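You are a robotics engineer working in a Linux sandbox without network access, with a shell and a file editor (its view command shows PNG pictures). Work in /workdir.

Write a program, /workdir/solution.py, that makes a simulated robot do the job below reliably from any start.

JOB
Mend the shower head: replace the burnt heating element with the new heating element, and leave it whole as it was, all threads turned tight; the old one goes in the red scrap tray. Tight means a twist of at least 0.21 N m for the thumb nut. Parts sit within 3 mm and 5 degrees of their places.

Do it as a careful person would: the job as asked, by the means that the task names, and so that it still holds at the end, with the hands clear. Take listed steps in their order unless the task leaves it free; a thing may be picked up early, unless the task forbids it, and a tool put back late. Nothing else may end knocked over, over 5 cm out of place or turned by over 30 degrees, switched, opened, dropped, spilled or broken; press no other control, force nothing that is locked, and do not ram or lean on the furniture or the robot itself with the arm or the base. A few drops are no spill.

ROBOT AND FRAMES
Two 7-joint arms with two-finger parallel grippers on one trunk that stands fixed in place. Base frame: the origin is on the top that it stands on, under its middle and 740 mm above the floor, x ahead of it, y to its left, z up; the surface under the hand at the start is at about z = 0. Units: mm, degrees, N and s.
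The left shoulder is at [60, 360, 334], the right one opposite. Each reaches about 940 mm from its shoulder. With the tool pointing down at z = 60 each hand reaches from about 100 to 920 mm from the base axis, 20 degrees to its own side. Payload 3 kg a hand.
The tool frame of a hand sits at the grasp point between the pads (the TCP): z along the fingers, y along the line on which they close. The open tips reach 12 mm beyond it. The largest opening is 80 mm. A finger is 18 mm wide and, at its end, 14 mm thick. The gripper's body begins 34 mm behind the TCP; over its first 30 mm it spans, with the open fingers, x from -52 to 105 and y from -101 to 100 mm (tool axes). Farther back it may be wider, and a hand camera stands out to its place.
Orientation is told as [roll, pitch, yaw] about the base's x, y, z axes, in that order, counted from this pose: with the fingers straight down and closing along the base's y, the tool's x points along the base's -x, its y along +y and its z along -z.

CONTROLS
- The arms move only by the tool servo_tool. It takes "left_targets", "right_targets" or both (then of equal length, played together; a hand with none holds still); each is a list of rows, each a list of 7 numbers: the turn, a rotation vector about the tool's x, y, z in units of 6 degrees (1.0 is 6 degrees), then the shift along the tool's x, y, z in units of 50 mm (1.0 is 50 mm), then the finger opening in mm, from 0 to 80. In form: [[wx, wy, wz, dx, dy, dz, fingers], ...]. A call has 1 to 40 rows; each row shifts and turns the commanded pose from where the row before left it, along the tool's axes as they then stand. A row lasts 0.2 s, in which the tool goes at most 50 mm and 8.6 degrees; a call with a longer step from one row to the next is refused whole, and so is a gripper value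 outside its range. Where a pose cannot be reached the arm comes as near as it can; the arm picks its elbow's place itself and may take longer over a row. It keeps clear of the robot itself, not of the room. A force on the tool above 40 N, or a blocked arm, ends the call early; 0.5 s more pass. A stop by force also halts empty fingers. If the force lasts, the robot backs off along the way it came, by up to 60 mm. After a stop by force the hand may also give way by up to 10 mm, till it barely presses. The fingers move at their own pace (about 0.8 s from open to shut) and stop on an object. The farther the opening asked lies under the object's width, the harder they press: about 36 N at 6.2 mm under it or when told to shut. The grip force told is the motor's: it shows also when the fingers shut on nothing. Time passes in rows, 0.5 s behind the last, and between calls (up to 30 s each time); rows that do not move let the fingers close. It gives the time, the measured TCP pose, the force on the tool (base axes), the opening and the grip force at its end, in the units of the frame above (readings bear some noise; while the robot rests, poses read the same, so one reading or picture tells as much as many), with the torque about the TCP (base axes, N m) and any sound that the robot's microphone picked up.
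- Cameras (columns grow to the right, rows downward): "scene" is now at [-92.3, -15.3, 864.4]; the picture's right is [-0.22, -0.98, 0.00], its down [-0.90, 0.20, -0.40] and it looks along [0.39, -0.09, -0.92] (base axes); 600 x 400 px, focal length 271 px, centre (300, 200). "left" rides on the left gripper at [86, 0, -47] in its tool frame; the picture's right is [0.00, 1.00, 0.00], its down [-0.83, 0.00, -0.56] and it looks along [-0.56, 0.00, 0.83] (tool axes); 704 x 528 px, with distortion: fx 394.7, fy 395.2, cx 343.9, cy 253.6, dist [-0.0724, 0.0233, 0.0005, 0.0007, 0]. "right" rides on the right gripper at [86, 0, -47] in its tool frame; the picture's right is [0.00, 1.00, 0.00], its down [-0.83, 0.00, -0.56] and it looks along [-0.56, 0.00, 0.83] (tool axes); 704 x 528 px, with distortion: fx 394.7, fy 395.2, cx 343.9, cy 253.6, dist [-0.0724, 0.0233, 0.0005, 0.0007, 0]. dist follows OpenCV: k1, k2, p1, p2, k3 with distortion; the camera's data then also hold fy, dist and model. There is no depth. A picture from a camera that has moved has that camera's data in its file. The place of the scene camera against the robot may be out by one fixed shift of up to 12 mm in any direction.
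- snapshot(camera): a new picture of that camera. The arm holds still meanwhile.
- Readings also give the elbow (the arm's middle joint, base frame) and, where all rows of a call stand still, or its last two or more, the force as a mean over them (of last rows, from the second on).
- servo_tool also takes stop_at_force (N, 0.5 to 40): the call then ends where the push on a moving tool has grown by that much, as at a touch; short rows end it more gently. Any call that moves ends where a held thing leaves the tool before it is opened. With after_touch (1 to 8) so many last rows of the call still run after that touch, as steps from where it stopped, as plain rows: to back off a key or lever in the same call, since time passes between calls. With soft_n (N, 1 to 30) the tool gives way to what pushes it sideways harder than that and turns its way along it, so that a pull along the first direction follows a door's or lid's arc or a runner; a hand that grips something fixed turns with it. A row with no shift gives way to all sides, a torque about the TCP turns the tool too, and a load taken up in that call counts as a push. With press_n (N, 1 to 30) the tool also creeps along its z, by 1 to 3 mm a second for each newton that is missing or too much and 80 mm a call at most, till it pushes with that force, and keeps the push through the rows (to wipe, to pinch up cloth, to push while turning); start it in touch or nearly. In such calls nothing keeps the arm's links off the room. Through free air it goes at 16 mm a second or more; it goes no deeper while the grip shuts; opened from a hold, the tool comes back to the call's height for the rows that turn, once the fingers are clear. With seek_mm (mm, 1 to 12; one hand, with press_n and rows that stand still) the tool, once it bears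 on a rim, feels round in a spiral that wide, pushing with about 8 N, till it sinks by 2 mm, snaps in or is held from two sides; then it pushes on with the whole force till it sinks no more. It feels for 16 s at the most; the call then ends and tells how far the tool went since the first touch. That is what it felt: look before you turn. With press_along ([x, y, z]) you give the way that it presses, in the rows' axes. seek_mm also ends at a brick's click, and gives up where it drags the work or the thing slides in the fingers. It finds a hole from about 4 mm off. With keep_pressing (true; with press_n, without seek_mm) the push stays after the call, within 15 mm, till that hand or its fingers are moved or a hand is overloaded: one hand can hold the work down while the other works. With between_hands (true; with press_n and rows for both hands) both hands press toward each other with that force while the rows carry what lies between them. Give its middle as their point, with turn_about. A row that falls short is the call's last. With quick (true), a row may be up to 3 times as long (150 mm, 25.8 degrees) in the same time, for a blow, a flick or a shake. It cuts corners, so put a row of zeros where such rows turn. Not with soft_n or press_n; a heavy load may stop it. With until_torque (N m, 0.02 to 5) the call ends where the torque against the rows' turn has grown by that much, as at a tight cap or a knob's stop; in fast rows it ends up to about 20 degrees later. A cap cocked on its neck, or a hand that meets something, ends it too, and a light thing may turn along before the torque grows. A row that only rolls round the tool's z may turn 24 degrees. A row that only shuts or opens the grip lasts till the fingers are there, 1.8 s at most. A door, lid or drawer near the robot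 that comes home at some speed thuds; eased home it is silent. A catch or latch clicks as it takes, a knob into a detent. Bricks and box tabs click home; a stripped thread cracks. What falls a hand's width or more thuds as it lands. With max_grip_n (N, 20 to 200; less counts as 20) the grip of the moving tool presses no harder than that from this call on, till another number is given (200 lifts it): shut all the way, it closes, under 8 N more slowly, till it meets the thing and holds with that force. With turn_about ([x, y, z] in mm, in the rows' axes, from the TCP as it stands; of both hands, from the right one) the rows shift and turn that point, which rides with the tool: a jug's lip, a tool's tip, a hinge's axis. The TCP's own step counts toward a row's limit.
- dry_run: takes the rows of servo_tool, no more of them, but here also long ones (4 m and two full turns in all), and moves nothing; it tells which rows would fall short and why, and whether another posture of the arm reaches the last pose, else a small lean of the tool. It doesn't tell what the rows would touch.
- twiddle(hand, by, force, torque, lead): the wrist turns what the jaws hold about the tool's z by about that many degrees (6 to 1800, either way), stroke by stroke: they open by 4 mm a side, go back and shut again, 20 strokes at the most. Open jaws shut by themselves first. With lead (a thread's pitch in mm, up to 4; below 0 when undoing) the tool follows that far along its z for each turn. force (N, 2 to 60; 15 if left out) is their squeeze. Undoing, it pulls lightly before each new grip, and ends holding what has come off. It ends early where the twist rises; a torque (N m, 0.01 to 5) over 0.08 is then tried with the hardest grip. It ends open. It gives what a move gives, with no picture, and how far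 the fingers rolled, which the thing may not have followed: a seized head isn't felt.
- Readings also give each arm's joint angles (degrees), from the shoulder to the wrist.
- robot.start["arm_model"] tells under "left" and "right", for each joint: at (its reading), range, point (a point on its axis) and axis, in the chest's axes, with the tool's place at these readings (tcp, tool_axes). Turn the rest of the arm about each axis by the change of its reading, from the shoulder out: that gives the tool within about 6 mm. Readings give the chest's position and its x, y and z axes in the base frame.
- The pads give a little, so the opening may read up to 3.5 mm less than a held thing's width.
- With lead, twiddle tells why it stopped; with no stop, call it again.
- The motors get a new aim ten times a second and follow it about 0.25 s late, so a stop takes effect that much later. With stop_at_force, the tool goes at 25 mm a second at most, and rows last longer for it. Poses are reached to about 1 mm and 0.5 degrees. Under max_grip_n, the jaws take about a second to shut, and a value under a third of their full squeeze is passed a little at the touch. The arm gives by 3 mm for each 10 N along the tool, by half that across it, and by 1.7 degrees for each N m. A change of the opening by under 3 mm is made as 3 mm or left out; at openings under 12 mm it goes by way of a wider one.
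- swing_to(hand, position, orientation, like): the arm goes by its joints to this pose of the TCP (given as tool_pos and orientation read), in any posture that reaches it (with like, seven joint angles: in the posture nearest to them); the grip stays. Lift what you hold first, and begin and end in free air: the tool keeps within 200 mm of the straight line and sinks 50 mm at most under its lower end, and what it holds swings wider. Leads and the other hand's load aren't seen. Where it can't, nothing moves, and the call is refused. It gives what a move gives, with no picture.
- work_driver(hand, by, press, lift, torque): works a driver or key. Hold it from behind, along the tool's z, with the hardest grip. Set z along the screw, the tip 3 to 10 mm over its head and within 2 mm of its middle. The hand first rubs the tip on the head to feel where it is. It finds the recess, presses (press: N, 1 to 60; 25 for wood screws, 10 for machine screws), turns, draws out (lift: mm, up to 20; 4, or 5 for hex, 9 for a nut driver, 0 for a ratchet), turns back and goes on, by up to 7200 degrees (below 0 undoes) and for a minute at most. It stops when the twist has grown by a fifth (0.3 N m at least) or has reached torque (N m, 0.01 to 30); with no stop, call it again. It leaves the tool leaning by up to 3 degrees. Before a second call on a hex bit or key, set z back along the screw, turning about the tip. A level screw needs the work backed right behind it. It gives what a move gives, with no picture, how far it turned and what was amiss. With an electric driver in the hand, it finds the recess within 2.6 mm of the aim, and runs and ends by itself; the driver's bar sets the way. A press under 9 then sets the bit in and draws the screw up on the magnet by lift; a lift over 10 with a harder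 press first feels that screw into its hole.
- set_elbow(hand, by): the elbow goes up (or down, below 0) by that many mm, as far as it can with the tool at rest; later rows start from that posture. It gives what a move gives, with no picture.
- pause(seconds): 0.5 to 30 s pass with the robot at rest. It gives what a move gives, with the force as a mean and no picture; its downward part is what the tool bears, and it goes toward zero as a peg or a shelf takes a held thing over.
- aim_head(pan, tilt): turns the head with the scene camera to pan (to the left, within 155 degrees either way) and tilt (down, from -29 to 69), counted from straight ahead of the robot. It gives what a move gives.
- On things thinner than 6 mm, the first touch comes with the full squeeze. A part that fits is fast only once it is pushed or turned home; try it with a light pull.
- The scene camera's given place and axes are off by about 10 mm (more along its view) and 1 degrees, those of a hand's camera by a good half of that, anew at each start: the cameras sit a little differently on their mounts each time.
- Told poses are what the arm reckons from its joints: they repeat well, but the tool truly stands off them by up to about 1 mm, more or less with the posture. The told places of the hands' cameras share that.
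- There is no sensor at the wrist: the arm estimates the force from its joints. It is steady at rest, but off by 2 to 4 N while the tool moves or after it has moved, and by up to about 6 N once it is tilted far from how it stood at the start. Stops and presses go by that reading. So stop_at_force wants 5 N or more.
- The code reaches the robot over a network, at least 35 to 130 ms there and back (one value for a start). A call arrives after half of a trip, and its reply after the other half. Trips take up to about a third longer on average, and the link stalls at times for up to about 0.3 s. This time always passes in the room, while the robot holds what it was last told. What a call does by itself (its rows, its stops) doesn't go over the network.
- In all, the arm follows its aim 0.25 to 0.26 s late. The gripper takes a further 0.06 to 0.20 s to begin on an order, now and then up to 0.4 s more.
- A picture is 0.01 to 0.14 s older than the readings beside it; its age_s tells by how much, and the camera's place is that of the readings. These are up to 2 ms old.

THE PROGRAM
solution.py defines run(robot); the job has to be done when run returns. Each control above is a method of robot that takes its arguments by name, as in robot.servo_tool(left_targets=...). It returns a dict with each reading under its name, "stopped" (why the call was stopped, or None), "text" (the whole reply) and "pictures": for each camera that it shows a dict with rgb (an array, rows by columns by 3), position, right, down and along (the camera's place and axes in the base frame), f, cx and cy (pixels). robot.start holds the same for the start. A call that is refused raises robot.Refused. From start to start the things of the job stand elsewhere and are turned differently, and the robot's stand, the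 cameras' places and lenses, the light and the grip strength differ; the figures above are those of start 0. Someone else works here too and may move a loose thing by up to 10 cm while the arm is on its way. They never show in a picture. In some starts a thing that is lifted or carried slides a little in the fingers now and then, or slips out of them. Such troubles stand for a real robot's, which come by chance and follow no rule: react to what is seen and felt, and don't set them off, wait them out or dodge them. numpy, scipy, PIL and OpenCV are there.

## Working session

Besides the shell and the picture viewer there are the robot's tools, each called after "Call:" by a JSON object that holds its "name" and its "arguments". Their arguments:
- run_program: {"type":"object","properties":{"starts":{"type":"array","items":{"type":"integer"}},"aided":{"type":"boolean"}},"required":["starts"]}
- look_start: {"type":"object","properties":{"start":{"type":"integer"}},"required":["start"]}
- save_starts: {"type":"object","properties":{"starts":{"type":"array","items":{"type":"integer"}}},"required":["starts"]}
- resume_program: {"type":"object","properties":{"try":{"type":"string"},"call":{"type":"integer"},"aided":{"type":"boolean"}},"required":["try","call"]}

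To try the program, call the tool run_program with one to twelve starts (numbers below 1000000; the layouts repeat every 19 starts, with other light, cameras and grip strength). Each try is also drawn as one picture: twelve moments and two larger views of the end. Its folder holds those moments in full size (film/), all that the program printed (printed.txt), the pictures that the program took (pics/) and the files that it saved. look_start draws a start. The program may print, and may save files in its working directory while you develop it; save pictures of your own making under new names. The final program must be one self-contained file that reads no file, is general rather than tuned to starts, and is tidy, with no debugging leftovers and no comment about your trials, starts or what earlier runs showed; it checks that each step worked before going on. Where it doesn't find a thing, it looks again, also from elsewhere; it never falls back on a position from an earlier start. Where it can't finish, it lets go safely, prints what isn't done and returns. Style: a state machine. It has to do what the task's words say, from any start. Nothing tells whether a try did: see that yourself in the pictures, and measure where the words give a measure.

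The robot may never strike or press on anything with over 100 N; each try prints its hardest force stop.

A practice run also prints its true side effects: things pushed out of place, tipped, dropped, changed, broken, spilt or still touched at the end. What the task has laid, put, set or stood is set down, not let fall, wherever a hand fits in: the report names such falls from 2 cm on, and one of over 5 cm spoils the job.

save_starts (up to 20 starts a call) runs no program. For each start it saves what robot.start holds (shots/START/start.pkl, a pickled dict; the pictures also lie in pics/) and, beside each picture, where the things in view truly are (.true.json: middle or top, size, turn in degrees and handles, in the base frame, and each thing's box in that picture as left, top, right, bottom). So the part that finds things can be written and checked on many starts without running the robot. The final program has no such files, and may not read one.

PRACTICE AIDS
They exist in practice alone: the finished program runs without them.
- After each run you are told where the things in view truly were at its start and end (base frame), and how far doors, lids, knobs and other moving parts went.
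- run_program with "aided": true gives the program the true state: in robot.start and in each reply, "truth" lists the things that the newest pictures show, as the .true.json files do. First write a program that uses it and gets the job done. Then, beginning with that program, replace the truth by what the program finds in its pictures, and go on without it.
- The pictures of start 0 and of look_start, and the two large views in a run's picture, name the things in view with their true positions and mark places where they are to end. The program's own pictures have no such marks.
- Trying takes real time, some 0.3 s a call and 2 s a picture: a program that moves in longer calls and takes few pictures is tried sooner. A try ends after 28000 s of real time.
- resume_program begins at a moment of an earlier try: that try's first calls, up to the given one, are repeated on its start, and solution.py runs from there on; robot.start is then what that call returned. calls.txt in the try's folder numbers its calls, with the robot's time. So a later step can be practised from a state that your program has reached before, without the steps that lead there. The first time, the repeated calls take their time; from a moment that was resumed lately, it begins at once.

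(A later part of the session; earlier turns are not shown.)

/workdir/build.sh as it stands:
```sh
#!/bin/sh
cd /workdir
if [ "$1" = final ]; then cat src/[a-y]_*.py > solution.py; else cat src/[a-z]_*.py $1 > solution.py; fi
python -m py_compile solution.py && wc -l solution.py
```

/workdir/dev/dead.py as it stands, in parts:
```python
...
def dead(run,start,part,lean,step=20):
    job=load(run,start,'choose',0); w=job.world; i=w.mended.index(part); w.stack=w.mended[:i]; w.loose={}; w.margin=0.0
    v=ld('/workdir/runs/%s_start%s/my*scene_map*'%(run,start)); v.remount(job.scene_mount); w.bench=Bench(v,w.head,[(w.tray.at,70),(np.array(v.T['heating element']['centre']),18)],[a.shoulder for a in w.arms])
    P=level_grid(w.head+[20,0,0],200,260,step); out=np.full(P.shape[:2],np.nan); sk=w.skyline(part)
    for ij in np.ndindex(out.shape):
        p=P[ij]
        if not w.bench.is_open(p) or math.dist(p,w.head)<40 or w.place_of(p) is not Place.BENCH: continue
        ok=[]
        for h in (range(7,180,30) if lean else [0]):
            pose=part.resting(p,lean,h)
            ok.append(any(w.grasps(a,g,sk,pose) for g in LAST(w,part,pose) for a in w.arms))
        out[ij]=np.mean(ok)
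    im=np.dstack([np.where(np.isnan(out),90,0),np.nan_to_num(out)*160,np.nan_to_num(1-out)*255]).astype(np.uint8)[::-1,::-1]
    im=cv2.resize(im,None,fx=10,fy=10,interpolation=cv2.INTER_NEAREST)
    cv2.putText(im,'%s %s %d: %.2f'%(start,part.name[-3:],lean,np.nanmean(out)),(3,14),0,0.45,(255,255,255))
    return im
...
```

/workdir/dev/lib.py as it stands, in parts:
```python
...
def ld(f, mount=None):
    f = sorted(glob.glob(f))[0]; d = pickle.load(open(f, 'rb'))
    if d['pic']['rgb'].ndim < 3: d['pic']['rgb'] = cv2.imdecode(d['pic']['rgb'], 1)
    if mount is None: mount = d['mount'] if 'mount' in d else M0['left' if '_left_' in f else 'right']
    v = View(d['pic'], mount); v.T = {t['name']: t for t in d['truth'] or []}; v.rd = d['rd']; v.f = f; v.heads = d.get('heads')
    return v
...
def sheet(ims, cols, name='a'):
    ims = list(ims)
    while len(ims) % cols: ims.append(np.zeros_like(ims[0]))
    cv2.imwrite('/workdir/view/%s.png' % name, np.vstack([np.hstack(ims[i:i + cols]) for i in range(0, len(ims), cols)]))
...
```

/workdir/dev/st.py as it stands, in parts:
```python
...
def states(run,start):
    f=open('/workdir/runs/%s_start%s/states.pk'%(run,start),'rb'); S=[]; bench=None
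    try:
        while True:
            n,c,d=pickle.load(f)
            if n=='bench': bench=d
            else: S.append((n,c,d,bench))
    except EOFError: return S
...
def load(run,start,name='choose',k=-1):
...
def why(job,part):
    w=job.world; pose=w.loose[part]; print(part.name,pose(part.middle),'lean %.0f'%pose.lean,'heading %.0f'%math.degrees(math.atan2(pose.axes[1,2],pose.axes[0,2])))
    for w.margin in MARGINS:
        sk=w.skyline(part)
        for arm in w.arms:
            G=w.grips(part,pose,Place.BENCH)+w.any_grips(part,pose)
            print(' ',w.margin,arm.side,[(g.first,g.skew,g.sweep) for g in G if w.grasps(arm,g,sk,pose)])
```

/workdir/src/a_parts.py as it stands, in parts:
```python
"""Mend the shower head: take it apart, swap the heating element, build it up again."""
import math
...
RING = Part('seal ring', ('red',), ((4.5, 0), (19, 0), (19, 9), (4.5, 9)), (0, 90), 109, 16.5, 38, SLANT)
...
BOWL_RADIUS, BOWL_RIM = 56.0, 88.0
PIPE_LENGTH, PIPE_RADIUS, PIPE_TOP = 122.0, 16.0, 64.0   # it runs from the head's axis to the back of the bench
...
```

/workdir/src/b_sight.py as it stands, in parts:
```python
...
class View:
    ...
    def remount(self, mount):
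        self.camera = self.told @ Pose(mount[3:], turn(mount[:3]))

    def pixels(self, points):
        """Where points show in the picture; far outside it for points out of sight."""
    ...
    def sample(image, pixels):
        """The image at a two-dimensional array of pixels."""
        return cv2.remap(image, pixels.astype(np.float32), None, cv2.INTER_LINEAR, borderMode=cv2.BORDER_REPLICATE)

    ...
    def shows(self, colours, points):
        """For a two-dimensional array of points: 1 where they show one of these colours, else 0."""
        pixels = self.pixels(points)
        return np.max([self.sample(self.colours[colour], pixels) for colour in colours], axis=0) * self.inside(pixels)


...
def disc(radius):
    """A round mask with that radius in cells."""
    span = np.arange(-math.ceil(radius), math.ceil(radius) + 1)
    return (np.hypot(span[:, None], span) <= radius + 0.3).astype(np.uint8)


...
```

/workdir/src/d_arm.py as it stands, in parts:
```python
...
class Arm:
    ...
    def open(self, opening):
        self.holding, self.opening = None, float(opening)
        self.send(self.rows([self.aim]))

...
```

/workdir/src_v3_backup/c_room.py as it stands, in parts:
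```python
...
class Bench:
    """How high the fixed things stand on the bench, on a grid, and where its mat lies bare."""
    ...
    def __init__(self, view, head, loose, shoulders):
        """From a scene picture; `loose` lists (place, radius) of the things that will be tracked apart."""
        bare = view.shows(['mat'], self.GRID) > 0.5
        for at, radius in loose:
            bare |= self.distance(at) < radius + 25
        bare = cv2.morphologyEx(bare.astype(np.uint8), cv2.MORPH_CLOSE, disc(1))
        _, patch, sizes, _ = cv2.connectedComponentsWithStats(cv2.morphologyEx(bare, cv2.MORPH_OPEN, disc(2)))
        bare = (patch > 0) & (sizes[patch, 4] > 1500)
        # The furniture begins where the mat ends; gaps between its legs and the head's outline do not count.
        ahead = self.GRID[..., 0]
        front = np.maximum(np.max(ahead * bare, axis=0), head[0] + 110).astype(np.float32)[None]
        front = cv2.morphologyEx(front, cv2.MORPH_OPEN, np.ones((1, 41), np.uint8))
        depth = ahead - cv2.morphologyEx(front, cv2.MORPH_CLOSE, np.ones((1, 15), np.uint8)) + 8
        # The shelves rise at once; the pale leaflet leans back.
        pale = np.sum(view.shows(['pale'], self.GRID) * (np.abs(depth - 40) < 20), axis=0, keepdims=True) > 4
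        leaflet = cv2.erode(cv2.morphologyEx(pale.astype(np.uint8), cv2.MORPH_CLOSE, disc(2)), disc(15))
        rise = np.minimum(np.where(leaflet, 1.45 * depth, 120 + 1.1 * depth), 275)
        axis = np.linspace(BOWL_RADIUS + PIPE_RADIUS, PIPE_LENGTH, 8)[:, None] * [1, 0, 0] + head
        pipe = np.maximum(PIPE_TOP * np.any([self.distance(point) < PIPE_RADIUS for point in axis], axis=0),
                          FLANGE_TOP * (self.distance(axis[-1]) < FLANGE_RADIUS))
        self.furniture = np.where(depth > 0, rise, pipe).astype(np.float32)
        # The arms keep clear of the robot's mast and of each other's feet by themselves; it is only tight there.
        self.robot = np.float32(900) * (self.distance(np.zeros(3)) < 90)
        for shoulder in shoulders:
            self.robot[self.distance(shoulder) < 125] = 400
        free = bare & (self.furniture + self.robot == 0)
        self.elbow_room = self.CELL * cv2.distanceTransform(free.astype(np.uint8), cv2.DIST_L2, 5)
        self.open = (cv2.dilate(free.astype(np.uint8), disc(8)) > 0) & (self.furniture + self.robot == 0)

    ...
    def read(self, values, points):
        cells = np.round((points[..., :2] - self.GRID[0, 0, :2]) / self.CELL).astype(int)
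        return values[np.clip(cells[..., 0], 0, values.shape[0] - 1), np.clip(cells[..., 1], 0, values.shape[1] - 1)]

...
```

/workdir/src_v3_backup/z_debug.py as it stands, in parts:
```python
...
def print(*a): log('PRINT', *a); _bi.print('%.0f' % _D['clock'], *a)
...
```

```bash
cd /workdir; cat > dev/t12.py <<'E'
exec(open('/workdir/dev/st.py').read())
job=load('089',104,'choose',-1); why(job,RING); w=job.world
F=w.bench.furniture
im=cv2.applyColorMap(np.clip(F,0,255).astype(np.uint8),cv2.COLORMAP_JET)
v=ld('/workdir/runs/089_start104/my010*'); v.remount(job.scene_mount)
top=v.sample(np.ascontiguousarray(v.rgb[:,:,::-1]),v.pixels(Bench.GRID))
mix=(0.6*top+0.4*im).astype(np.uint8)
p=w.loose[RING](RING.middle); c=np.round((p[:2]-Bench.GRID[0,0,:2])/4).astype(int)
mix[c[0]-1:c[0]+2,c[1]-1:c[1]+2]=(255,0,255)
out=cv2.resize(mix[::-1,::-1][20:200],None,fx=2.5,fy=2.5,interpolation=cv2.INTER_LINEAR)
cv2.imwrite('/workdir/view/a.png',out)
print(F[(np.arange(400,520,12)+160)//4][:,(np.arange(180,440,20)+800)//4].astype(int))
E
python dev/t12.py
```

```text
seal ring [444.59 302.26  19.  ] lean 90 heading 124
  6.0 left []
  6.0 right []
  0.0 left []
  0.0 right []
[[  0   0   0   0   0   0   0   0   0   0   0   0   0]
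 [  0   0   0   0   0   0   0   0   0   0   0   0   0]
 [  0   0   0   0   0   0   0   0   0   0   0   0   0]
 [133 133 128   0   0   0   0   0   0   0   0   0   0]
 [146 146 142   0   0   0   0   0   0   0   0   0   0]
 [159 159 155   0   0   0   0   0   0   0   0   0   0]
 [172 172 168   0   0   0   0   0   0   0   0   0   0]
 [186 186 181 124 124 124 124 124 124 124 124 124 124]
 [199 199 194 137 137 137 137 137 137 137 137 137 137]
 [212 212 208 150 150 150 150 150 150 150 150 150 150]]
```

View /workdir/view/a.png

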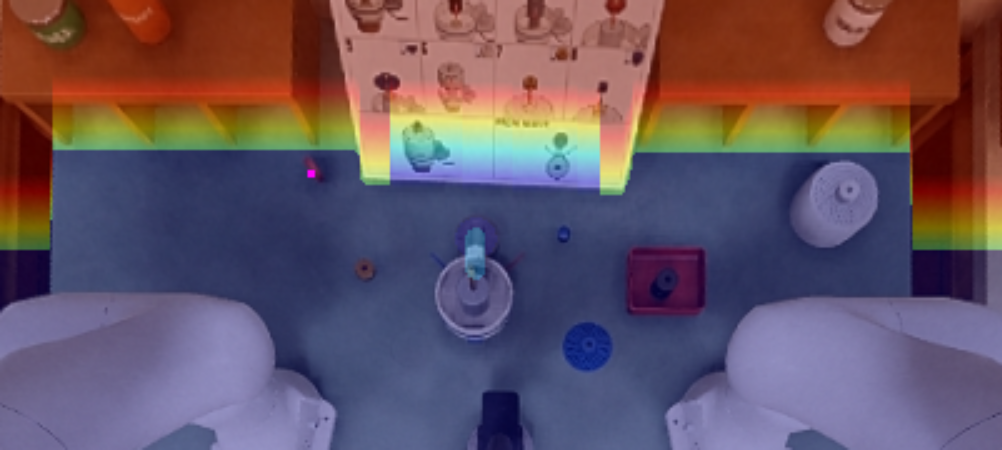

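```bash
cd /workdir; cat dev/land.py; python dev/land.py 2>&1 | tail -70
```

```text
import re,glob,os,math
for d in sorted(glob.glob('/workdir/runs/0[4-9]*_start*')):
    if not os.path.exists(d+'/log.txt'): continue
    L=open(d+'/log.txt').read().split('\n'); H=None; last=''
    for i,l in enumerate(L):
        m=re.search(r'  cal \[(.*?)\]',l)
        if m: H=[float(x) for x in m[1].split()]
        if ' Tz ' in l: last=l
        if 'PRINT' in l and 'slipped' in l and H:
            nxt=next((x for x in L[i:] if ' best ' in x and 'TRUE' in x),'')
            t=re.search(r'TRUE \[(.*?)\] foot (\S+) tilt (\S+)',nxt)
            if not t: continue
            c=[float(x) for x in t[1].split(',')]; p=[float(x) for x in re.search(r'p \[(.*?)\]',last)[1].split(',')]
            print(os.path.basename(d),l.split('PRINT ')[1].split(':')[0][-12:],'from',[round(p[0]-H[0]),round(p[1]-H[1]),round(p[2])],'to',[round(c[0]-H[0]),round(c[1]-H[1]),round(c[2])],'tilt',t[3])
043_start3 ts seal ring from [-97, -125, 124] to [-148, -104, 24] tilt 90
043_start7 thumb nut from [-46, 187, 153] to [-47, 188, 6] tilt 0
048_start13 end cap from [-10, 3, 204] to [-11, 2, 176] tilt 0
048_start13 thumb nut from [-11, 3, 204] to [-48, 31, 144] tilt 180
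048_start13 ilter screen from [-11, 3, 209] to [-12, 2, 126] tilt 0
048_start13 ts seal ring from [-10, 2, 192] to [-10, 2, 86] tilt 0
048_start13 ting element from [-10, 3, 220] to [-10, 2, 83] tilt 0
048_start13 spray head from [169, -466, 76] to [168, -466, 32] tilt 0
048_start13 thumb nut from [-67, -115, 204] to [-69, -63, 6] tilt 0
048_start9 end cap from [-1, -3, 204] to [0, -2, 176] tilt 0
048_start9 thumb nut from [0, -3, 204] to [194, -96, 15] tilt 90
048_start9 spray head from [184, -391, 272] to [207, -324, 32] tilt 0
048_start9 ilter screen from [0, -3, 210] to [0, -2, 126] tilt 0
049_start1 thumb nut from [13, 6, 204] to [-81, 255, 6] tilt 180
049_start1 ts seal ring from [-42, -156, 227] to [-13, -124, 24] tilt 0
049_start1 ting element from [13, 6, 204] to [13, 5, 83] tilt 0
049_start13 end cap from [-10, 3, 204] to [-10, 2, 176] tilt 0
049_start13 thumb nut from [-10, 2, 204] to [-10, 2, 165] tilt 0
049_start13 ilter screen from [-11, 3, 209] to [-10, 2, 126] tilt 0
049_start13 ting element from [104, 303, 204] to [213, 321, 16] tilt 90
049_start5 ts seal ring from [-30, -166, 221] to [-98, -236, 24] tilt 90
049_start9 end cap from [-1, -3, 204] to [0, -2, 176] tilt 0
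049_start9 thumb nut from [0, -3, 204] to [0, -2, 165] tilt 0
049_start9 ilter screen from [-84, -176, 210] to [-70, -154, 8] tilt 0
050_start8 ting element from [156, 238, 123] to [79, 232, 16] tilt 90
058_start1 ting element from [-9, 215, 76] to [46, 183, 18] tilt 85
058_start1 ts seal ring from [-47, -164, 107] to [-44, -179, 52] tilt 0
058_start1 end cap from [133, -185, 86] to [48, -205, 10] tilt 88
058_start15 ts seal ring from [9, 165, 105] to [17, 181, 52] tilt 0
058_start15 end cap from [-51, -175, 80] to [4, -150, 10] tilt 88
058_start16 ting element from [69, 159, 102] to [34, 132, 16] tilt 90
058_start16 ts seal ring from [-55, -188, 93] to [-71, -181, 24] tilt 90
058_start9 ting element from [99, 256, 102] to [140, 300, 16] tilt 90
058_start9 ts seal ring from [-31, 197, 117] to [71, 178, 6] tilt 0
058_start9 end cap from [109, -162, 75] to [84, -152, 10] tilt 88
059_start40 spray head from [176, 508, 311] to [173, 507, 32] tilt 0
059_start42 thumb nut from [0, 120, 204] to [-138, 115, 21] tilt 0
059_start46 ilter screen from [-89, 291, 147] to [-92, 290, 8] tilt 0
059_start46 thumb nut from [-2, -68, 203] to [-2, -104, 6] tilt 0
061_start50 spray head from [186, 482, 180] to [158, 422, 32] tilt 0
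061_start51 ting element from [103, 289, 135] to [129, 321, 16] tilt 90
061_start68 thumb nut from [17, -49, 204] to [7, -36, 144] tilt 0
061_start71 end cap from [70, -174, 30] to [72, -174, 9] tilt 0
061_start71 spray head from [-109, -175, 75] to [-92, -171, 32] tilt 0
068_start78 ting element from [8, 6, 167] to [8, 5, 83] tilt 0
070_start94 ting element from [-8, 6, 169] to [-7, 7, 83] tilt 0
070_start99 ts seal ring from [-11, -9, 179] to [-12, -9, 86] tilt 0
073_start102 end cap from [45, 170, 85] to [48, 168, 9] tilt 0
073_start104 ting element from [100, 263, 124] to [71, 284, 16] tilt 90
073_start105 ilter screen from [-95, -182, 157] to [-93, -183, 8] tilt 0
073_start107 end cap from [51, 99, 205] to [5, 265, 10] tilt 86
079_start117 thumb nut from [-91, 121, 77] to [-92, 120, 6] tilt 0
079_start124 end cap from [166, -230, 44] to [162, -225, 9] tilt 0
079_start125 ting element from [199, -349, 140] to [189, -390, 16] tilt 90
079_start125 spray head from [200, -569, 204] to [168, -645, 56] tilt 90
079_start127 thumb nut from [16, -5, 191] to [16, -4, 165] tilt 0
079_start127 ts seal ring from [16, -6, 168] to [16, -5, 86] tilt 0
086_start146 ting element from [118, 292, 151] to [90, 253, 16] tilt 90
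086_start150 ting element from [-103, 170, 152] to [-113, 112, 16] tilt 90
086_start150 ting element from [-115, 111, 164] to [-129, 201, 16] tilt 90
086_start151 ts seal ring from [16, -6, 192] to [15, -7, 86] tilt 0
086_start152 ts seal ring from [137, -106, 177] to [142, -142, 52] tilt 0
086_start152 thumb nut from [175, 234, 79] to [175, 238, 6] tilt 0
087_start150 spray head from [156, 371, 237] to [156, 372, 32] tilt 0
```

```bash
cd /workdir; cp -r src src_v4_backup; python - <<'E'
p='src/c_room.py'; s=open(p).read()
old=s[s.index("        # The shelves rise at once; the pale leaflet leans back."):s.index("        axis = np.linspace(BOWL_RADIUS + PIPE_RADIUS")]
new='''        # The pale leaflet leans back. The shelves rise at once, and can reach behind the leaflet's ends.
        pale = np.sum(view.shows(['pale'], self.GRID) * (np.abs(depth - 40) < 20), axis=0, keepdims=True) > 4
        leaflet = cv2.morphologyEx(pale.astype(np.uint8), cv2.MORPH_CLOSE, disc(2))
        shelf_depth = np.where(cv2.dilate(leaflet, disc(2)), cv2.erode(depth, np.ones((1, 41), np.uint8)), depth)
        shelves = (120 + 1.1 * shelf_depth) * (shelf_depth > 0) * (1 - cv2.erode(leaflet, disc(15)))
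        rise = np.minimum(np.maximum(1.45 * depth, shelves), 275)
'''
open(p,'w').write(s.replace(old,new))
E
cat > dev/t12.py <<'E'
exec(open('/workdir/dev/st.py').read())
ims=[]; seen=set()
for d in sorted(glob.glob('/workdir/runs/08[67]_start*')+glob.glob('/workdir/runs/079_start*')):
    run,start=os.path.basename(d).split('_start')
    if int(start)%19 in seen or not glob.glob(d+'/my*scene_map*'): continue
    seen.add(int(start)%19)
    job=load(run,start,'choose',0); w=job.world
    v=ld(d+'/my*scene_map*'); v.remount(job.scene_mount)
    b=Bench(v,w.head,[(w.tray.at,70),(np.array(v.T['heating element']['centre']),18)],[a.shoulder for a in w.arms])
    F=b.furniture; old=w.bench.furniture
    top=v.sample(np.ascontiguousarray(v.rgb[:,:,::-1]),v.pixels(Bench.GRID)).copy()
    ch=(old-F)>40
    top[ch]=(0.45*top[ch]+0.55*np.array([255,0,255])).astype(np.uint8)
    edge=(F>0)&~(cv2.erode((F>0).astype(np.uint8),disc(1))>0); top[edge]=(255,255,0)
    out=cv2.resize(top[::-1,::-1][25:125,20:-20],None,fx=1.2,fy=1.2,interpolation=cv2.INTER_LINEAR)
    cv2.putText(out,start,(3,14),0,0.45,(255,255,255)); ims.append(out)
    print(start,ch.sum(),(F-old).max().round(),end=' | ')
sheet(ims,3)
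job=load('089',104,'choose',-1); w=job.world; v=ld('/workdir/runs/087_start104/my*scene_map*'); v.remount(job.scene_mount)
w.bench=Bench(v,w.head,[(w.tray.at,70),(np.array(v.T['heating element']['centre']),18)],[a.shoulder for a in w.arms]); why(job,RING)
E
python dev/t12.py
```

```text
117 942 0.0 | 118 449 0.0 | 119 951 0.0 | 120 626 0.0 | 121 946 0.0 | 122 1275 0.0 | 123 904 0.0 | 124 482 0.0 | 125 949 0.0 | 126 522 0.0 | 127 968 0.0 | 128 539 0.0 | 148 979 0.0 | 149 125 0.0 | 150 928 0.0 | 151 983 0.0 | 152 168 0.0 | 1 495 0.0 | seal ring [444.59 302.26  19.  ] lean 90 heading 124
  6.0 left []
  6.0 right []
  0.0 left [(-25.0, 60, 0), (-25.0, 60, 1), (47.0, 90, -1), (-25.0, 60, -1)]
  0.0 right [(-25.0, 60, 0), (-25.0, 60, 1), (-25.0, 60, -1)]
```

View /workdir/view/a.png

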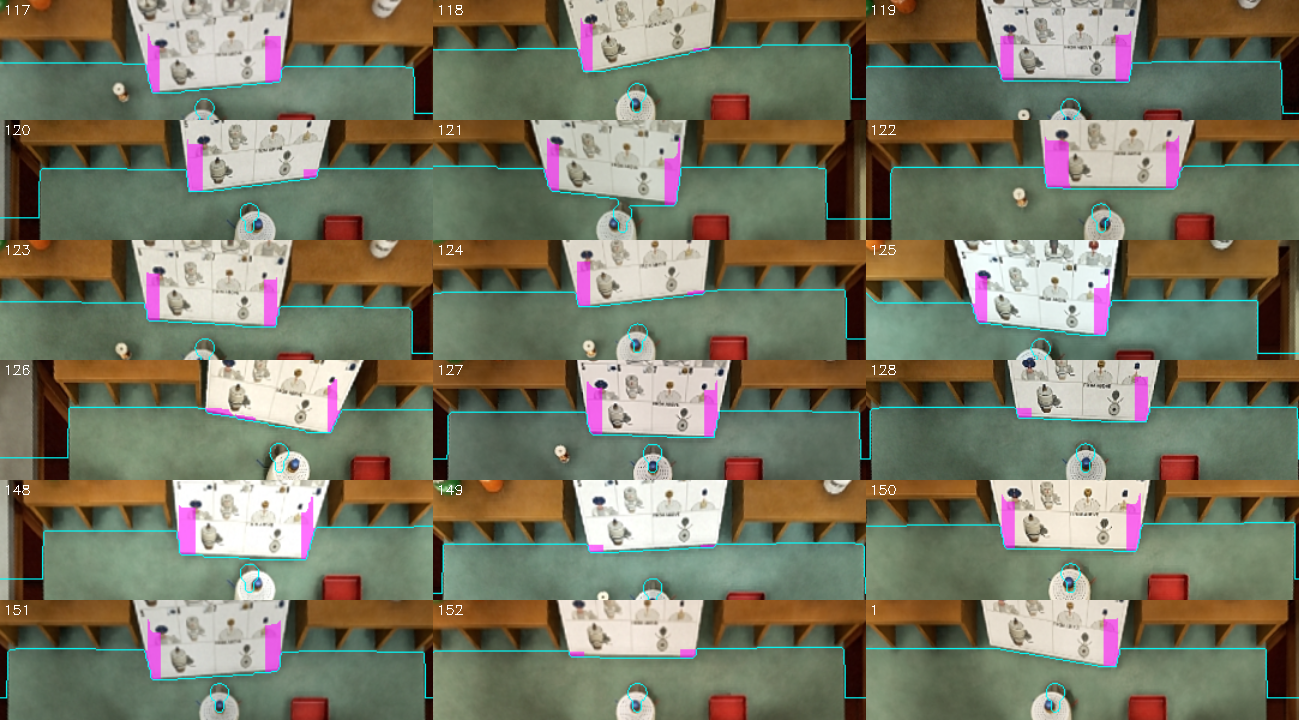

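```bash
cd /workdir; tail -12 runs/089_start104/calls.txt | cut -c1-150; grep -n "snapshot" runs/087_start104/calls.txt | sed -n 40,50p | cut -c1-100; cat > /tmp/mk.py <<'E'
exec(open('/workdir/dev/st.py').read())
import base64
job=load('089',104,'choose',-1); w=job.world; v=ld('/workdir/runs/087_start104/my*scene_map*'); v.remount(job.scene_mount)
b=Bench(v,w.head,[(w.tray.at,70),(np.array(v.T['heating element']['centre']),18)],[a.shoulder for a in w.arms])
s=[s for s in states('089',104) if s[0]=='choose'][-2]
s=(*s[:3],zlib.compress(pickle.dumps(b.__dict__))); print(s[:2])
open('/tmp/blob.py','w').write('_BLOB = %r\n'%base64.b64encode(pickle.dumps(s)))
os.system('/workdir/build.sh /tmp/blob.py')
E
python /tmp/mk.py
```

```text
368 628.4 s servo_tool
369 628.5 s dry_run
370 631.2 s servo_tool
371 632.1 s swing_to
372 632.2 s snapshot
373 632.5 s snapshot
374 632.8 s dry_run
375 635.7 s servo_tool
376 635.8 s snapshot
377 636.4 s dry_run
378 639.1 s servo_tool
379 639.9 s swing_to
378:378 641.8 s snapshot
381:381 645.5 s snapshot
387:387 655.0 s snapshot
390:390 659.1 s snapshot
393:393 662.5 s snapshot
397:397 667.0 s snapshot
400:400 671.6 s snapshot
407:407 680.2 s snapshot
413:413 690.1 s snapshot
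419:419 701.3 s snapshot
427:427 710.5 s snapshot
1809 solution.py
('choose', 372)
```

Call:
{"name": "resume_program", "arguments": {"try": "089_start104", "call": 372, "aided": true}}

```text
start 104: the program ran to its end; ended at 1148 s after 347 calls; force stops 0; side effects: none; picture: runs/090_start104/film.png
truly, at the start (base frame, mm): heating element middle [319.0, 299.0, 21.0], turned 25.0 degrees; spray head middle [220.0, 40.0, 120.0], turned -90.0 degrees; thumb nut middle [220.0, 40.0, 158.0], turned -90.0 degrees; end cap middle [220.0, 40.0, 175.0], turned -90.0 degrees; scrap top [270.0, -260.0, 4.0], turned -90.0 degrees; putty tin middle [590.0, -480.0, 146.0], turned -90.0 degrees; washer tin middle [590.0, 500.0, 159.0], turned -90.0 degrees; shower leaflet middle [529.0, 11.0, 133.0], turned -92.0 degrees
truly, at the end (base frame, mm): spray head middle [219.0, 40.0, 120.0], turned 139.0 degrees; thumb nut middle [220.0, 40.0, 158.0], turned 1.0 degrees; end cap middle [220.0, 40.0, 175.0], turned -68.0 degrees; burnt heating element middle [261.0, -255.0, 25.0], turned -105.0 degrees; scrap top [270.0, -260.0, 4.0], turned -90.0 degrees
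836 spray head: it slipped out of the fingers
1148 The shower head is mended, and the burnt element lies in the scrap tray.
```

```bash
cd /workdir; python dev/audit.py 090; dev/lg 090 104 0 760 170 | grep -v " dry " | head -64
```

```text
090_start104 109/0 118/0 88/0 Tz0.31 152/0 snap 166/0 
       spray head: it slipped out of the fingers 835.8  [CARRY] at [438.1, -392.6, 254.2] ->  [432.0, -430.0, 32.0] foot 0.0 tilt 0
 0.0 #372 CHOOSE 
 0.0 #372 SEARCH 
 639.4 #375 l 11 p [348.4,216.3,249.6] o [0.2,30.0,-26.3] F [0.2,2.5,-3.3] Tz 0.23 gap 79.9 
 639.4 #376 best seal ring [219.1 42.8 113.3] lean 0 0.27 | [218. 38. 116.2] lean 0 0.05 TRUE [221.0,37.0,176.0] foot 154.0 tilt 45
 642.9 #379 l 10 p [380.5,360.4,540.4] o [-0.2,0.3,0.0] F [0.5,0.8,-1.1] Tz 0.01 gap 79.9 
 643.7 #380 swing l [380.6,360.1,540.2] [0.2,-40.1,-0.2,124.6,0.0,95.8,0.0] 
 646.5 #382 r 10 p [423.0,-306.8,250.4] o [0.0,30.2,8.2] F [-0.6,-0.2,0.9] Tz 0.06 gap 79.9 
 646.5 #383 best seal ring [ 231.2 -220.3 23. ] lean 90 0.65 | [ 251.9 -233.4 66. ] lean 90 0.61 TRUE [221.0,37.0,176.0] foot 154.0 tilt 45
 650.0 #385 r 9 p [379.4,-360.6,540.4] o [0.0,0.1,0.0] F [-1.0,-0.1,0.3] Tz 0.08 gap 79.9 
 650.9 #386 swing r [380.4,-360.3,540.2] [0.1,-40.3,-0.1,124.8,-0.1,95.6,0.0] 
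 656.3 #388 l 23 p [235.0,-219.5,250.3] o [0.1,29.9,-73.2] F [-0.1,1.3,-1.5] Tz 0.07 gap 79.9 
 656.3 #389 best seal ring [ 296.5 -203.8 23. ] lean 90 0.74 | [ 285.6 -200.2 66. ] lean 90 0.71 TRUE [221.0,37.0,176.0] foot 154.0 tilt 45
 662.4 #391 l 22 p [379.8,360.6,540.2] o [0.1,0.0,0.0] F [-0.3,0.2,-0.5] Tz 0.06 gap 79.9 
 663.3 #392 swing l [380.1,360.3,540.2] [0.0,-40.4,0.0,124.9,-0.2,95.6,0.0] 
 667.5 #394 r 17 p [218.7,40.4,249.9] o [-0.1,30.0,68.4] F [-0.9,-0.2,0.1] Tz 0.21 gap 79.9 
 667.5 #395 best seal ring [219.5 38. 175.5] lean 45 1.12 | [220. 36.5 177.6] lean 28 0.90 TRUE [221.0,37.0,176.0] foot 154.0 tilt 45
 667.5 #395 best seal ring [219.5 38. 175.5] lean 45 1.12 | [220. 36.5 177.6] lean 28 0.90 TRUE [221.0,37.0,176.0] foot 154.0 tilt 45
 667.5 #395 CHOOSE 
 672.4 #397 r 16 p [379.5,-360.4,539.9] o [0.1,0.1,0.0] F [0.0,0.1,0.1] Tz 0.02 gap 79.9 
 673.3 #398 swing r [379.7,-360.2,539.9] [0.2,-40.4,-0.2,124.9,0.0,95.6,0.0] 
 673.3 #405 move seal ring BENCH right [219.5 38. 180.5] [-25. 29.2] -> [250. 320. 15.2] [ 50. -105.] cost 619 cpu 0.6
 673.3 #405 APPROACH seal ring
 679.5 #406 r 18 p [219.6,37.8,255.5] o [-0.2,-24.9,97.4] F [-1.0,1.3,-1.0] Tz 0.04 gap 55.1 
 679.5 #407 best seal ring [218.9 37.6 175.5] lean 45 1.23 | [219.1 35.7 177.6] lean 25 0.76 TRUE [221.0,37.0,176.0] foot 154.0 tilt 45
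 679.5 #407 GRASP seal ring
 684.1 #408 r 17 {'saf': 10} p [219.4,38.8,190.0] o [-0.2,-24.9,97.4] F [-0.2,0.9,0.0] Tz 0.06 gap 55.1 
 686.0 #409 r 6 {'saf': 10} p [219.1,37.9,179.7] o [-0.2,-24.9,97.4] F [-0.4,1.2,0.0] Tz 0.11 gap 55.1 
 687.7 #410 r 1 {'max_grip_n': 200} p [219.6,37.9,180.1] o [0.1,-24.9,97.1] F [2.6,1.0,0.4] Tz 0.13 gap 36.5 
 687.7 #410 CARRY seal ring
 689.6 #411 r 6 p [219.0,38.1,191.7] o [0.1,-24.9,97.2] F [-0.8,0.6,0.4] Tz 0.06 gap 36.5 
 691.3 #412 r 5 p [219.0,37.9,211.2] o [0.1,-24.9,97.2] F [-0.1,-0.1,0.4] Tz 0.01 gap 36.5 
 696.1 #413 r 21 p [249.8,320.8,211.1] o [-0.3,50.3,-30.4] F [-2.1,1.3,-0.2] Tz -0.01 gap 36.5 
 696.1 #413 SET_DOWN seal ring
 704.8 #414 r 40 {'saf': 8} p [250.1,320.1,55.3] o [-0.1,50.0,-30.6] F [-1.2,0.9,1.4] Tz 0.05 gap 36.5 
 706.6 #415 r 6 {'saf': 8} p [250.0,320.2,32.3] o [-0.1,50.0,-30.6] F [-0.6,1.0,0.8] Tz 0.14 gap 36.5 
 709.6 #416 r 14 {'saf': 6.0} p [250.4,320.1,14.7] o [-0.1,50.0,-30.6] F [-0.9,0.6,1.5] Tz 0.21 gap 36.5 
 709.6 #416 LET_GO seal ring
 710.8 #417 r 1 p [250.5,320.2,14.7] o [-0.1,50.0,-30.6] F [-0.7,0.8,0.6] Tz 0.21 gap 55.6 
 712.7 #418 r 6 p [250.3,319.9,89.6] o [0.0,50.0,-30.6] F [-0.9,0.5,0.4] Tz -0.11 gap 55.6 
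 712.7 #419 best seal ring [241.4 325.3 4.5] lean 0 1.27 | [240.7 327.3 19. ] lean 90 0.65 TRUE [243.0,325.0,5.0] foot 0.0 tilt 0
 712.7 #419 LOOK_ROUND seal ring
 715.2 #421 r 6 p [250.2,320.1,225.0] o [-0.1,50.0,-30.7] F [-1.3,0.8,-0.1] Tz 0.02 gap 55.6 
 721.1 #423 r 25 p [381.7,-360.0,538.9] o [0.1,0.4,0.0] F [-0.6,-0.1,0.9] Tz 0.13 gap 79.4 
 722.2 #424 swing r [380.0,-360.0,539.7] [0.0,-40.5,0.0,125.1,0.0,95.4,-0.1] 
 722.2 #425 CHOOSE 
 722.2 #426 move seal ring ROD right [241.4 325.3 16.5] [ 47. -105.] -> [219. 40.4 125.5] [47. 0.] cost 348 cpu 0.1
 722.2 #426 APPROACH seal ring
 730.0 #427 r 31 p [242.1,325.2,90.8] o [0.1,47.1,-29.8] F [-1.0,0.1,1.3] Tz 0.03 gap 55.6 
 730.0 #428 best seal ring [241.4 325.5 4.5] lean 0 1.30 | [241.5 326.2 19. ] lean 90 0.68 TRUE [243.0,325.0,5.0] foot 0.0 tilt 0
 730.0 #428 GRASP seal ring
 734.5 #429 r 17 {'saf': 10} p [242.6,325.1,25.8] o [0.1,47.1,-29.8] F [-1.1,0.9,-0.1] Tz 0.07 gap 55.6 
 736.4 #430 r 6 {'saf': 10} p [242.2,325.1,16.2] o [0.1,47.1,-29.9] F [-1.5,1.0,0.1] Tz -0.03 gap 55.6 
 738.1 #431 r 1 {'max_grip_n': 200} p [242.3,325.0,16.3] o [0.1,47.1,-29.9] F [-1.4,0.9,0.8] Tz -0.03 gap 31.6 
 738.1 #431 CARRY seal ring
 740.0 #432 r 6 p [242.6,325.1,28.2] o [0.1,47.1,-29.9] F [-1.0,1.0,-0.2] Tz -0.06 gap 31.6 
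 742.9 #433 r 11 p [241.9,325.1,206.2] o [0.1,47.1,-29.9] F [-0.9,0.1,0.2] Tz -0.07 gap 31.3 
 746.5 #434 r 15 p [220.6,40.6,206.8] o [-0.1,47.1,68.1] F [-0.8,-0.1,1.5] Tz 0.22 gap 31.3 
 746.5 #434 FIT seal ring
 748.0 #435 r 4 p [219.2,40.7,202.9] o [0.0,47.1,68.6] F [-1.2,-0.2,1.9] Tz 0.23 gap 31.3 
 750.1 #436 r 40 {'saf': 6.0} p [219.0,41.4,192.9] o [0.0,47.1,68.6] F [-1.0,0.5,2.8] Tz 0.23 gap 31.3 
 759.5 #437 r 3 {'press_n': 8,'seek_mm': 4} p [219.3,39.9,125.4] o [0.0,47.1,68.6] F [-0.9,-0.1,3.7] Tz 0.23 gap 35.6 the right tool went since the first touch: [0.3,-1.2
```

```bash
cd /workdir; cat dev/nut.py; python dev/nut.py 090; grep -n "LET_GO thumb" runs/090_start104/log.txt; awk '/SCREW thumb/{f=1} /LET_GO thumb/{f=0} f' runs/090_start104/log.txt | tail -24 | sed -e 's/  */ /g' | cut -c1-190
```

```text
import glob,re,sys
for run in sys.argv[1:]:
  for d in sorted(glob.glob('/workdir/runs/%s_start*'%run),key=lambda d:int(d.split('start')[1])):
    L=open(d+'/log.txt').read().split('\n')
    I=[k for k,l in enumerate(L) if ' SCREW ' in l]
    if not I: continue
    i=I[-1]; j=[k for k,l in enumerate(L) if (' LET_GO' in l or 'BACK_OFF' in l) and k>i][0]
    S=[l for l in L[i+1:j] if ' Tz ' in l]; g=[k for k,l in enumerate(S) if 'max_grip_n' in l][-1]
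    tz=lambda l: float(l.split(' Tz ')[1].split()[0]); gap=lambda l: float(l.split(' gap ')[1].split()[0])
    strokes=''.join('s' if 'stopped' in l else '.' for l in S if 'until_torque' in l)
    print(d[-11:],strokes,'tightens',sum('max_grip_n' in l for l in S)-len(strokes),'z',S[-1].split(' p [')[1].split(']')[0].split(',')[2],'n',len(S)-g,' '.join('%.2f/%.1f'%(tz(l),gap(l)) for l in S[g:][-7:]))
90_start104 ........s tightens 1 z  166.7 n 4 0.26/29.2 0.52/29.4 0.43/30.0 0.31/30.5
308:1088.1 #686 LET_GO thumb nut
1043.8 #663 r 1 {'max_grip_n': 28.0} p [220.0, 39.7, 167.7] o [0.0, -0.2, -156.9] F [-1.3, -0.4, -1.3] Tz -0.06 gap 29.4 
1049.2 #664 r 12 {'until_torque': 0.35} p [219.7, 40.4, 167.0] o [-0.2, 0.1, -66.6] F [-1.4, -0.5, -0.7] Tz 0.25 gap 29.4 
1050.3 #665 r 1 p [219.6, 40.4, 166.9] o [-0.1, 0.1, -66.6] F [-1.2, -0.5, -0.7] Tz 0.23 gap 43.2 
1053.3 #666 r 12 p [219.9, 40.2, 167.3] o [0.1, -0.1, -156.3] F [-0.1, 0.2, 0.5] Tz -0.08 gap 43.2 
1054.2 #667 r 1 p [219.9, 40.2, 167.2] o [0.2, -0.1, -156.8] F [-0.1, 0.2, 0.6] Tz -0.08 gap 43.2 
1055.7 #668 r 1 {'max_grip_n': 28.0} p [219.9, 40.1, 167.2] o [0.2, -0.1, -156.8] F [-0.1, 0.3, 0.6] Tz -0.07 gap 29.4 
1060.3 #669 r 12 {'until_torque': 0.35} p [219.9, 40.1, 165.9] o [0.0, -0.1, -67.2] F [-1.9, 0.6, 0.3] Tz 0.21 gap 29.4 
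1061.4 #670 r 1 p [220.0, 40.1, 165.9] o [0.0, -0.2, -66.6] F [-1.7, -0.2, 0.2] Tz 0.25 gap 43.2 
1064.4 #671 r 12 p [219.8, 40.0, 164.8] o [-0.1, 0.0, -156.4] F [-1.8, 0.2, 0.0] Tz 0.07 gap 43.2 
1065.3 #672 r 1 p [220.0, 40.1, 166.6] o [-0.1, 0.0, -156.9] F [-1.9, 0.3, -0.2] Tz 0.04 gap 43.2 
1066.7 #673 r 1 {'max_grip_n': 28.0} p [220.0, 40.0, 166.5] o [-0.1, 0.0, -156.9] F [-1.9, 0.2, -0.1] Tz 0.0 gap 29.4 
1071.0 #674 r 12 {'until_torque': 0.35} p [219.8, 40.0, 165.5] o [-0.1, 0.0, -66.8] F [-1.7, -0.1, 1.3] Tz 0.03 gap 29.4 
1072.0 #675 r 1 p [219.8, 40.0, 165.5] o [-0.1, 0.0, -66.7] F [-0.3, 1.1, 0.0] Tz 0.02 gap 43.2 
1075.2 #676 r 12 p [220.3, 39.5, 165.0] o [0.0, 0.0, -156.4] F [-0.7, 0.0, 0.2] Tz 0.16 gap 43.2 
1076.0 #677 r 1 p [220.2, 40.0, 166.0] o [0.0, 0.0, -156.7] F [-0.3, 0.0, 0.3] Tz 0.16 gap 43.2 
1077.5 #678 r 1 {'max_grip_n': 28.0} p [220.2, 40.0, 165.8] o [0.0, 0.0, -156.7] F [-0.6, 0.2, 0.2] Tz 0.15 gap 29.4 
1079.0 #679 r 12 {'until_torque': 0.35} p [220.3, 39.6, 165.8] o [0.0, 0.1, 139.7] F [1.7, -1.2, -0.8] Tz -0.07 gap 31.6 stopped in row 5 (right hand): the torque grew by the amount asked; t
1080.9 #680 r 1 p [220.3, 39.6, 165.8] o [0.0, 0.1, 139.8] F [-0.8, 0.8, -0.6] Tz 0.03 gap 42.4 
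1082.2 #681 r 2 p [219.2, 40.5, 165.6] o [0.0, 0.1, 113.3] F [-0.3, 0.3, 0.0] Tz 0.08 gap 42.4 
1083.0 #682 r 1 p [219.3, 40.5, 166.6] o [0.0, 0.1, 113.5] F [-0.3, 0.6, -0.1] Tz 0.06 gap 42.4 
1084.5 #683 r 1 {'max_grip_n': 28.0} p [219.8, 40.7, 166.7] o [0.0, 0.1, 113.5] F [0.2, 1.9, 0.0] Tz 0.26 gap 29.2 
1085.8 #684 r 1 p [219.7, 41.0, 166.7] o [0.0, 0.2, 111.6] F [-0.3, 0.9, -0.1] Tz 0.52 gap 29.4 
1086.7 #685 r 1 p [219.5, 41.1, 166.8] o [0.0, 0.2, 108.5] F [-0.2, -0.6, -0.2] Tz 0.43 gap 30.0 
1088.1 #686 r 1 p [219.5, 41.4, 166.7] o [-0.1, -0.3, 105.1] F [-0.4, -0.3, -0.3] Tz 0.31 gap 30.5 
```

```bash
cd /workdir; ./build.sh
```

```text
1808 solution.py
```

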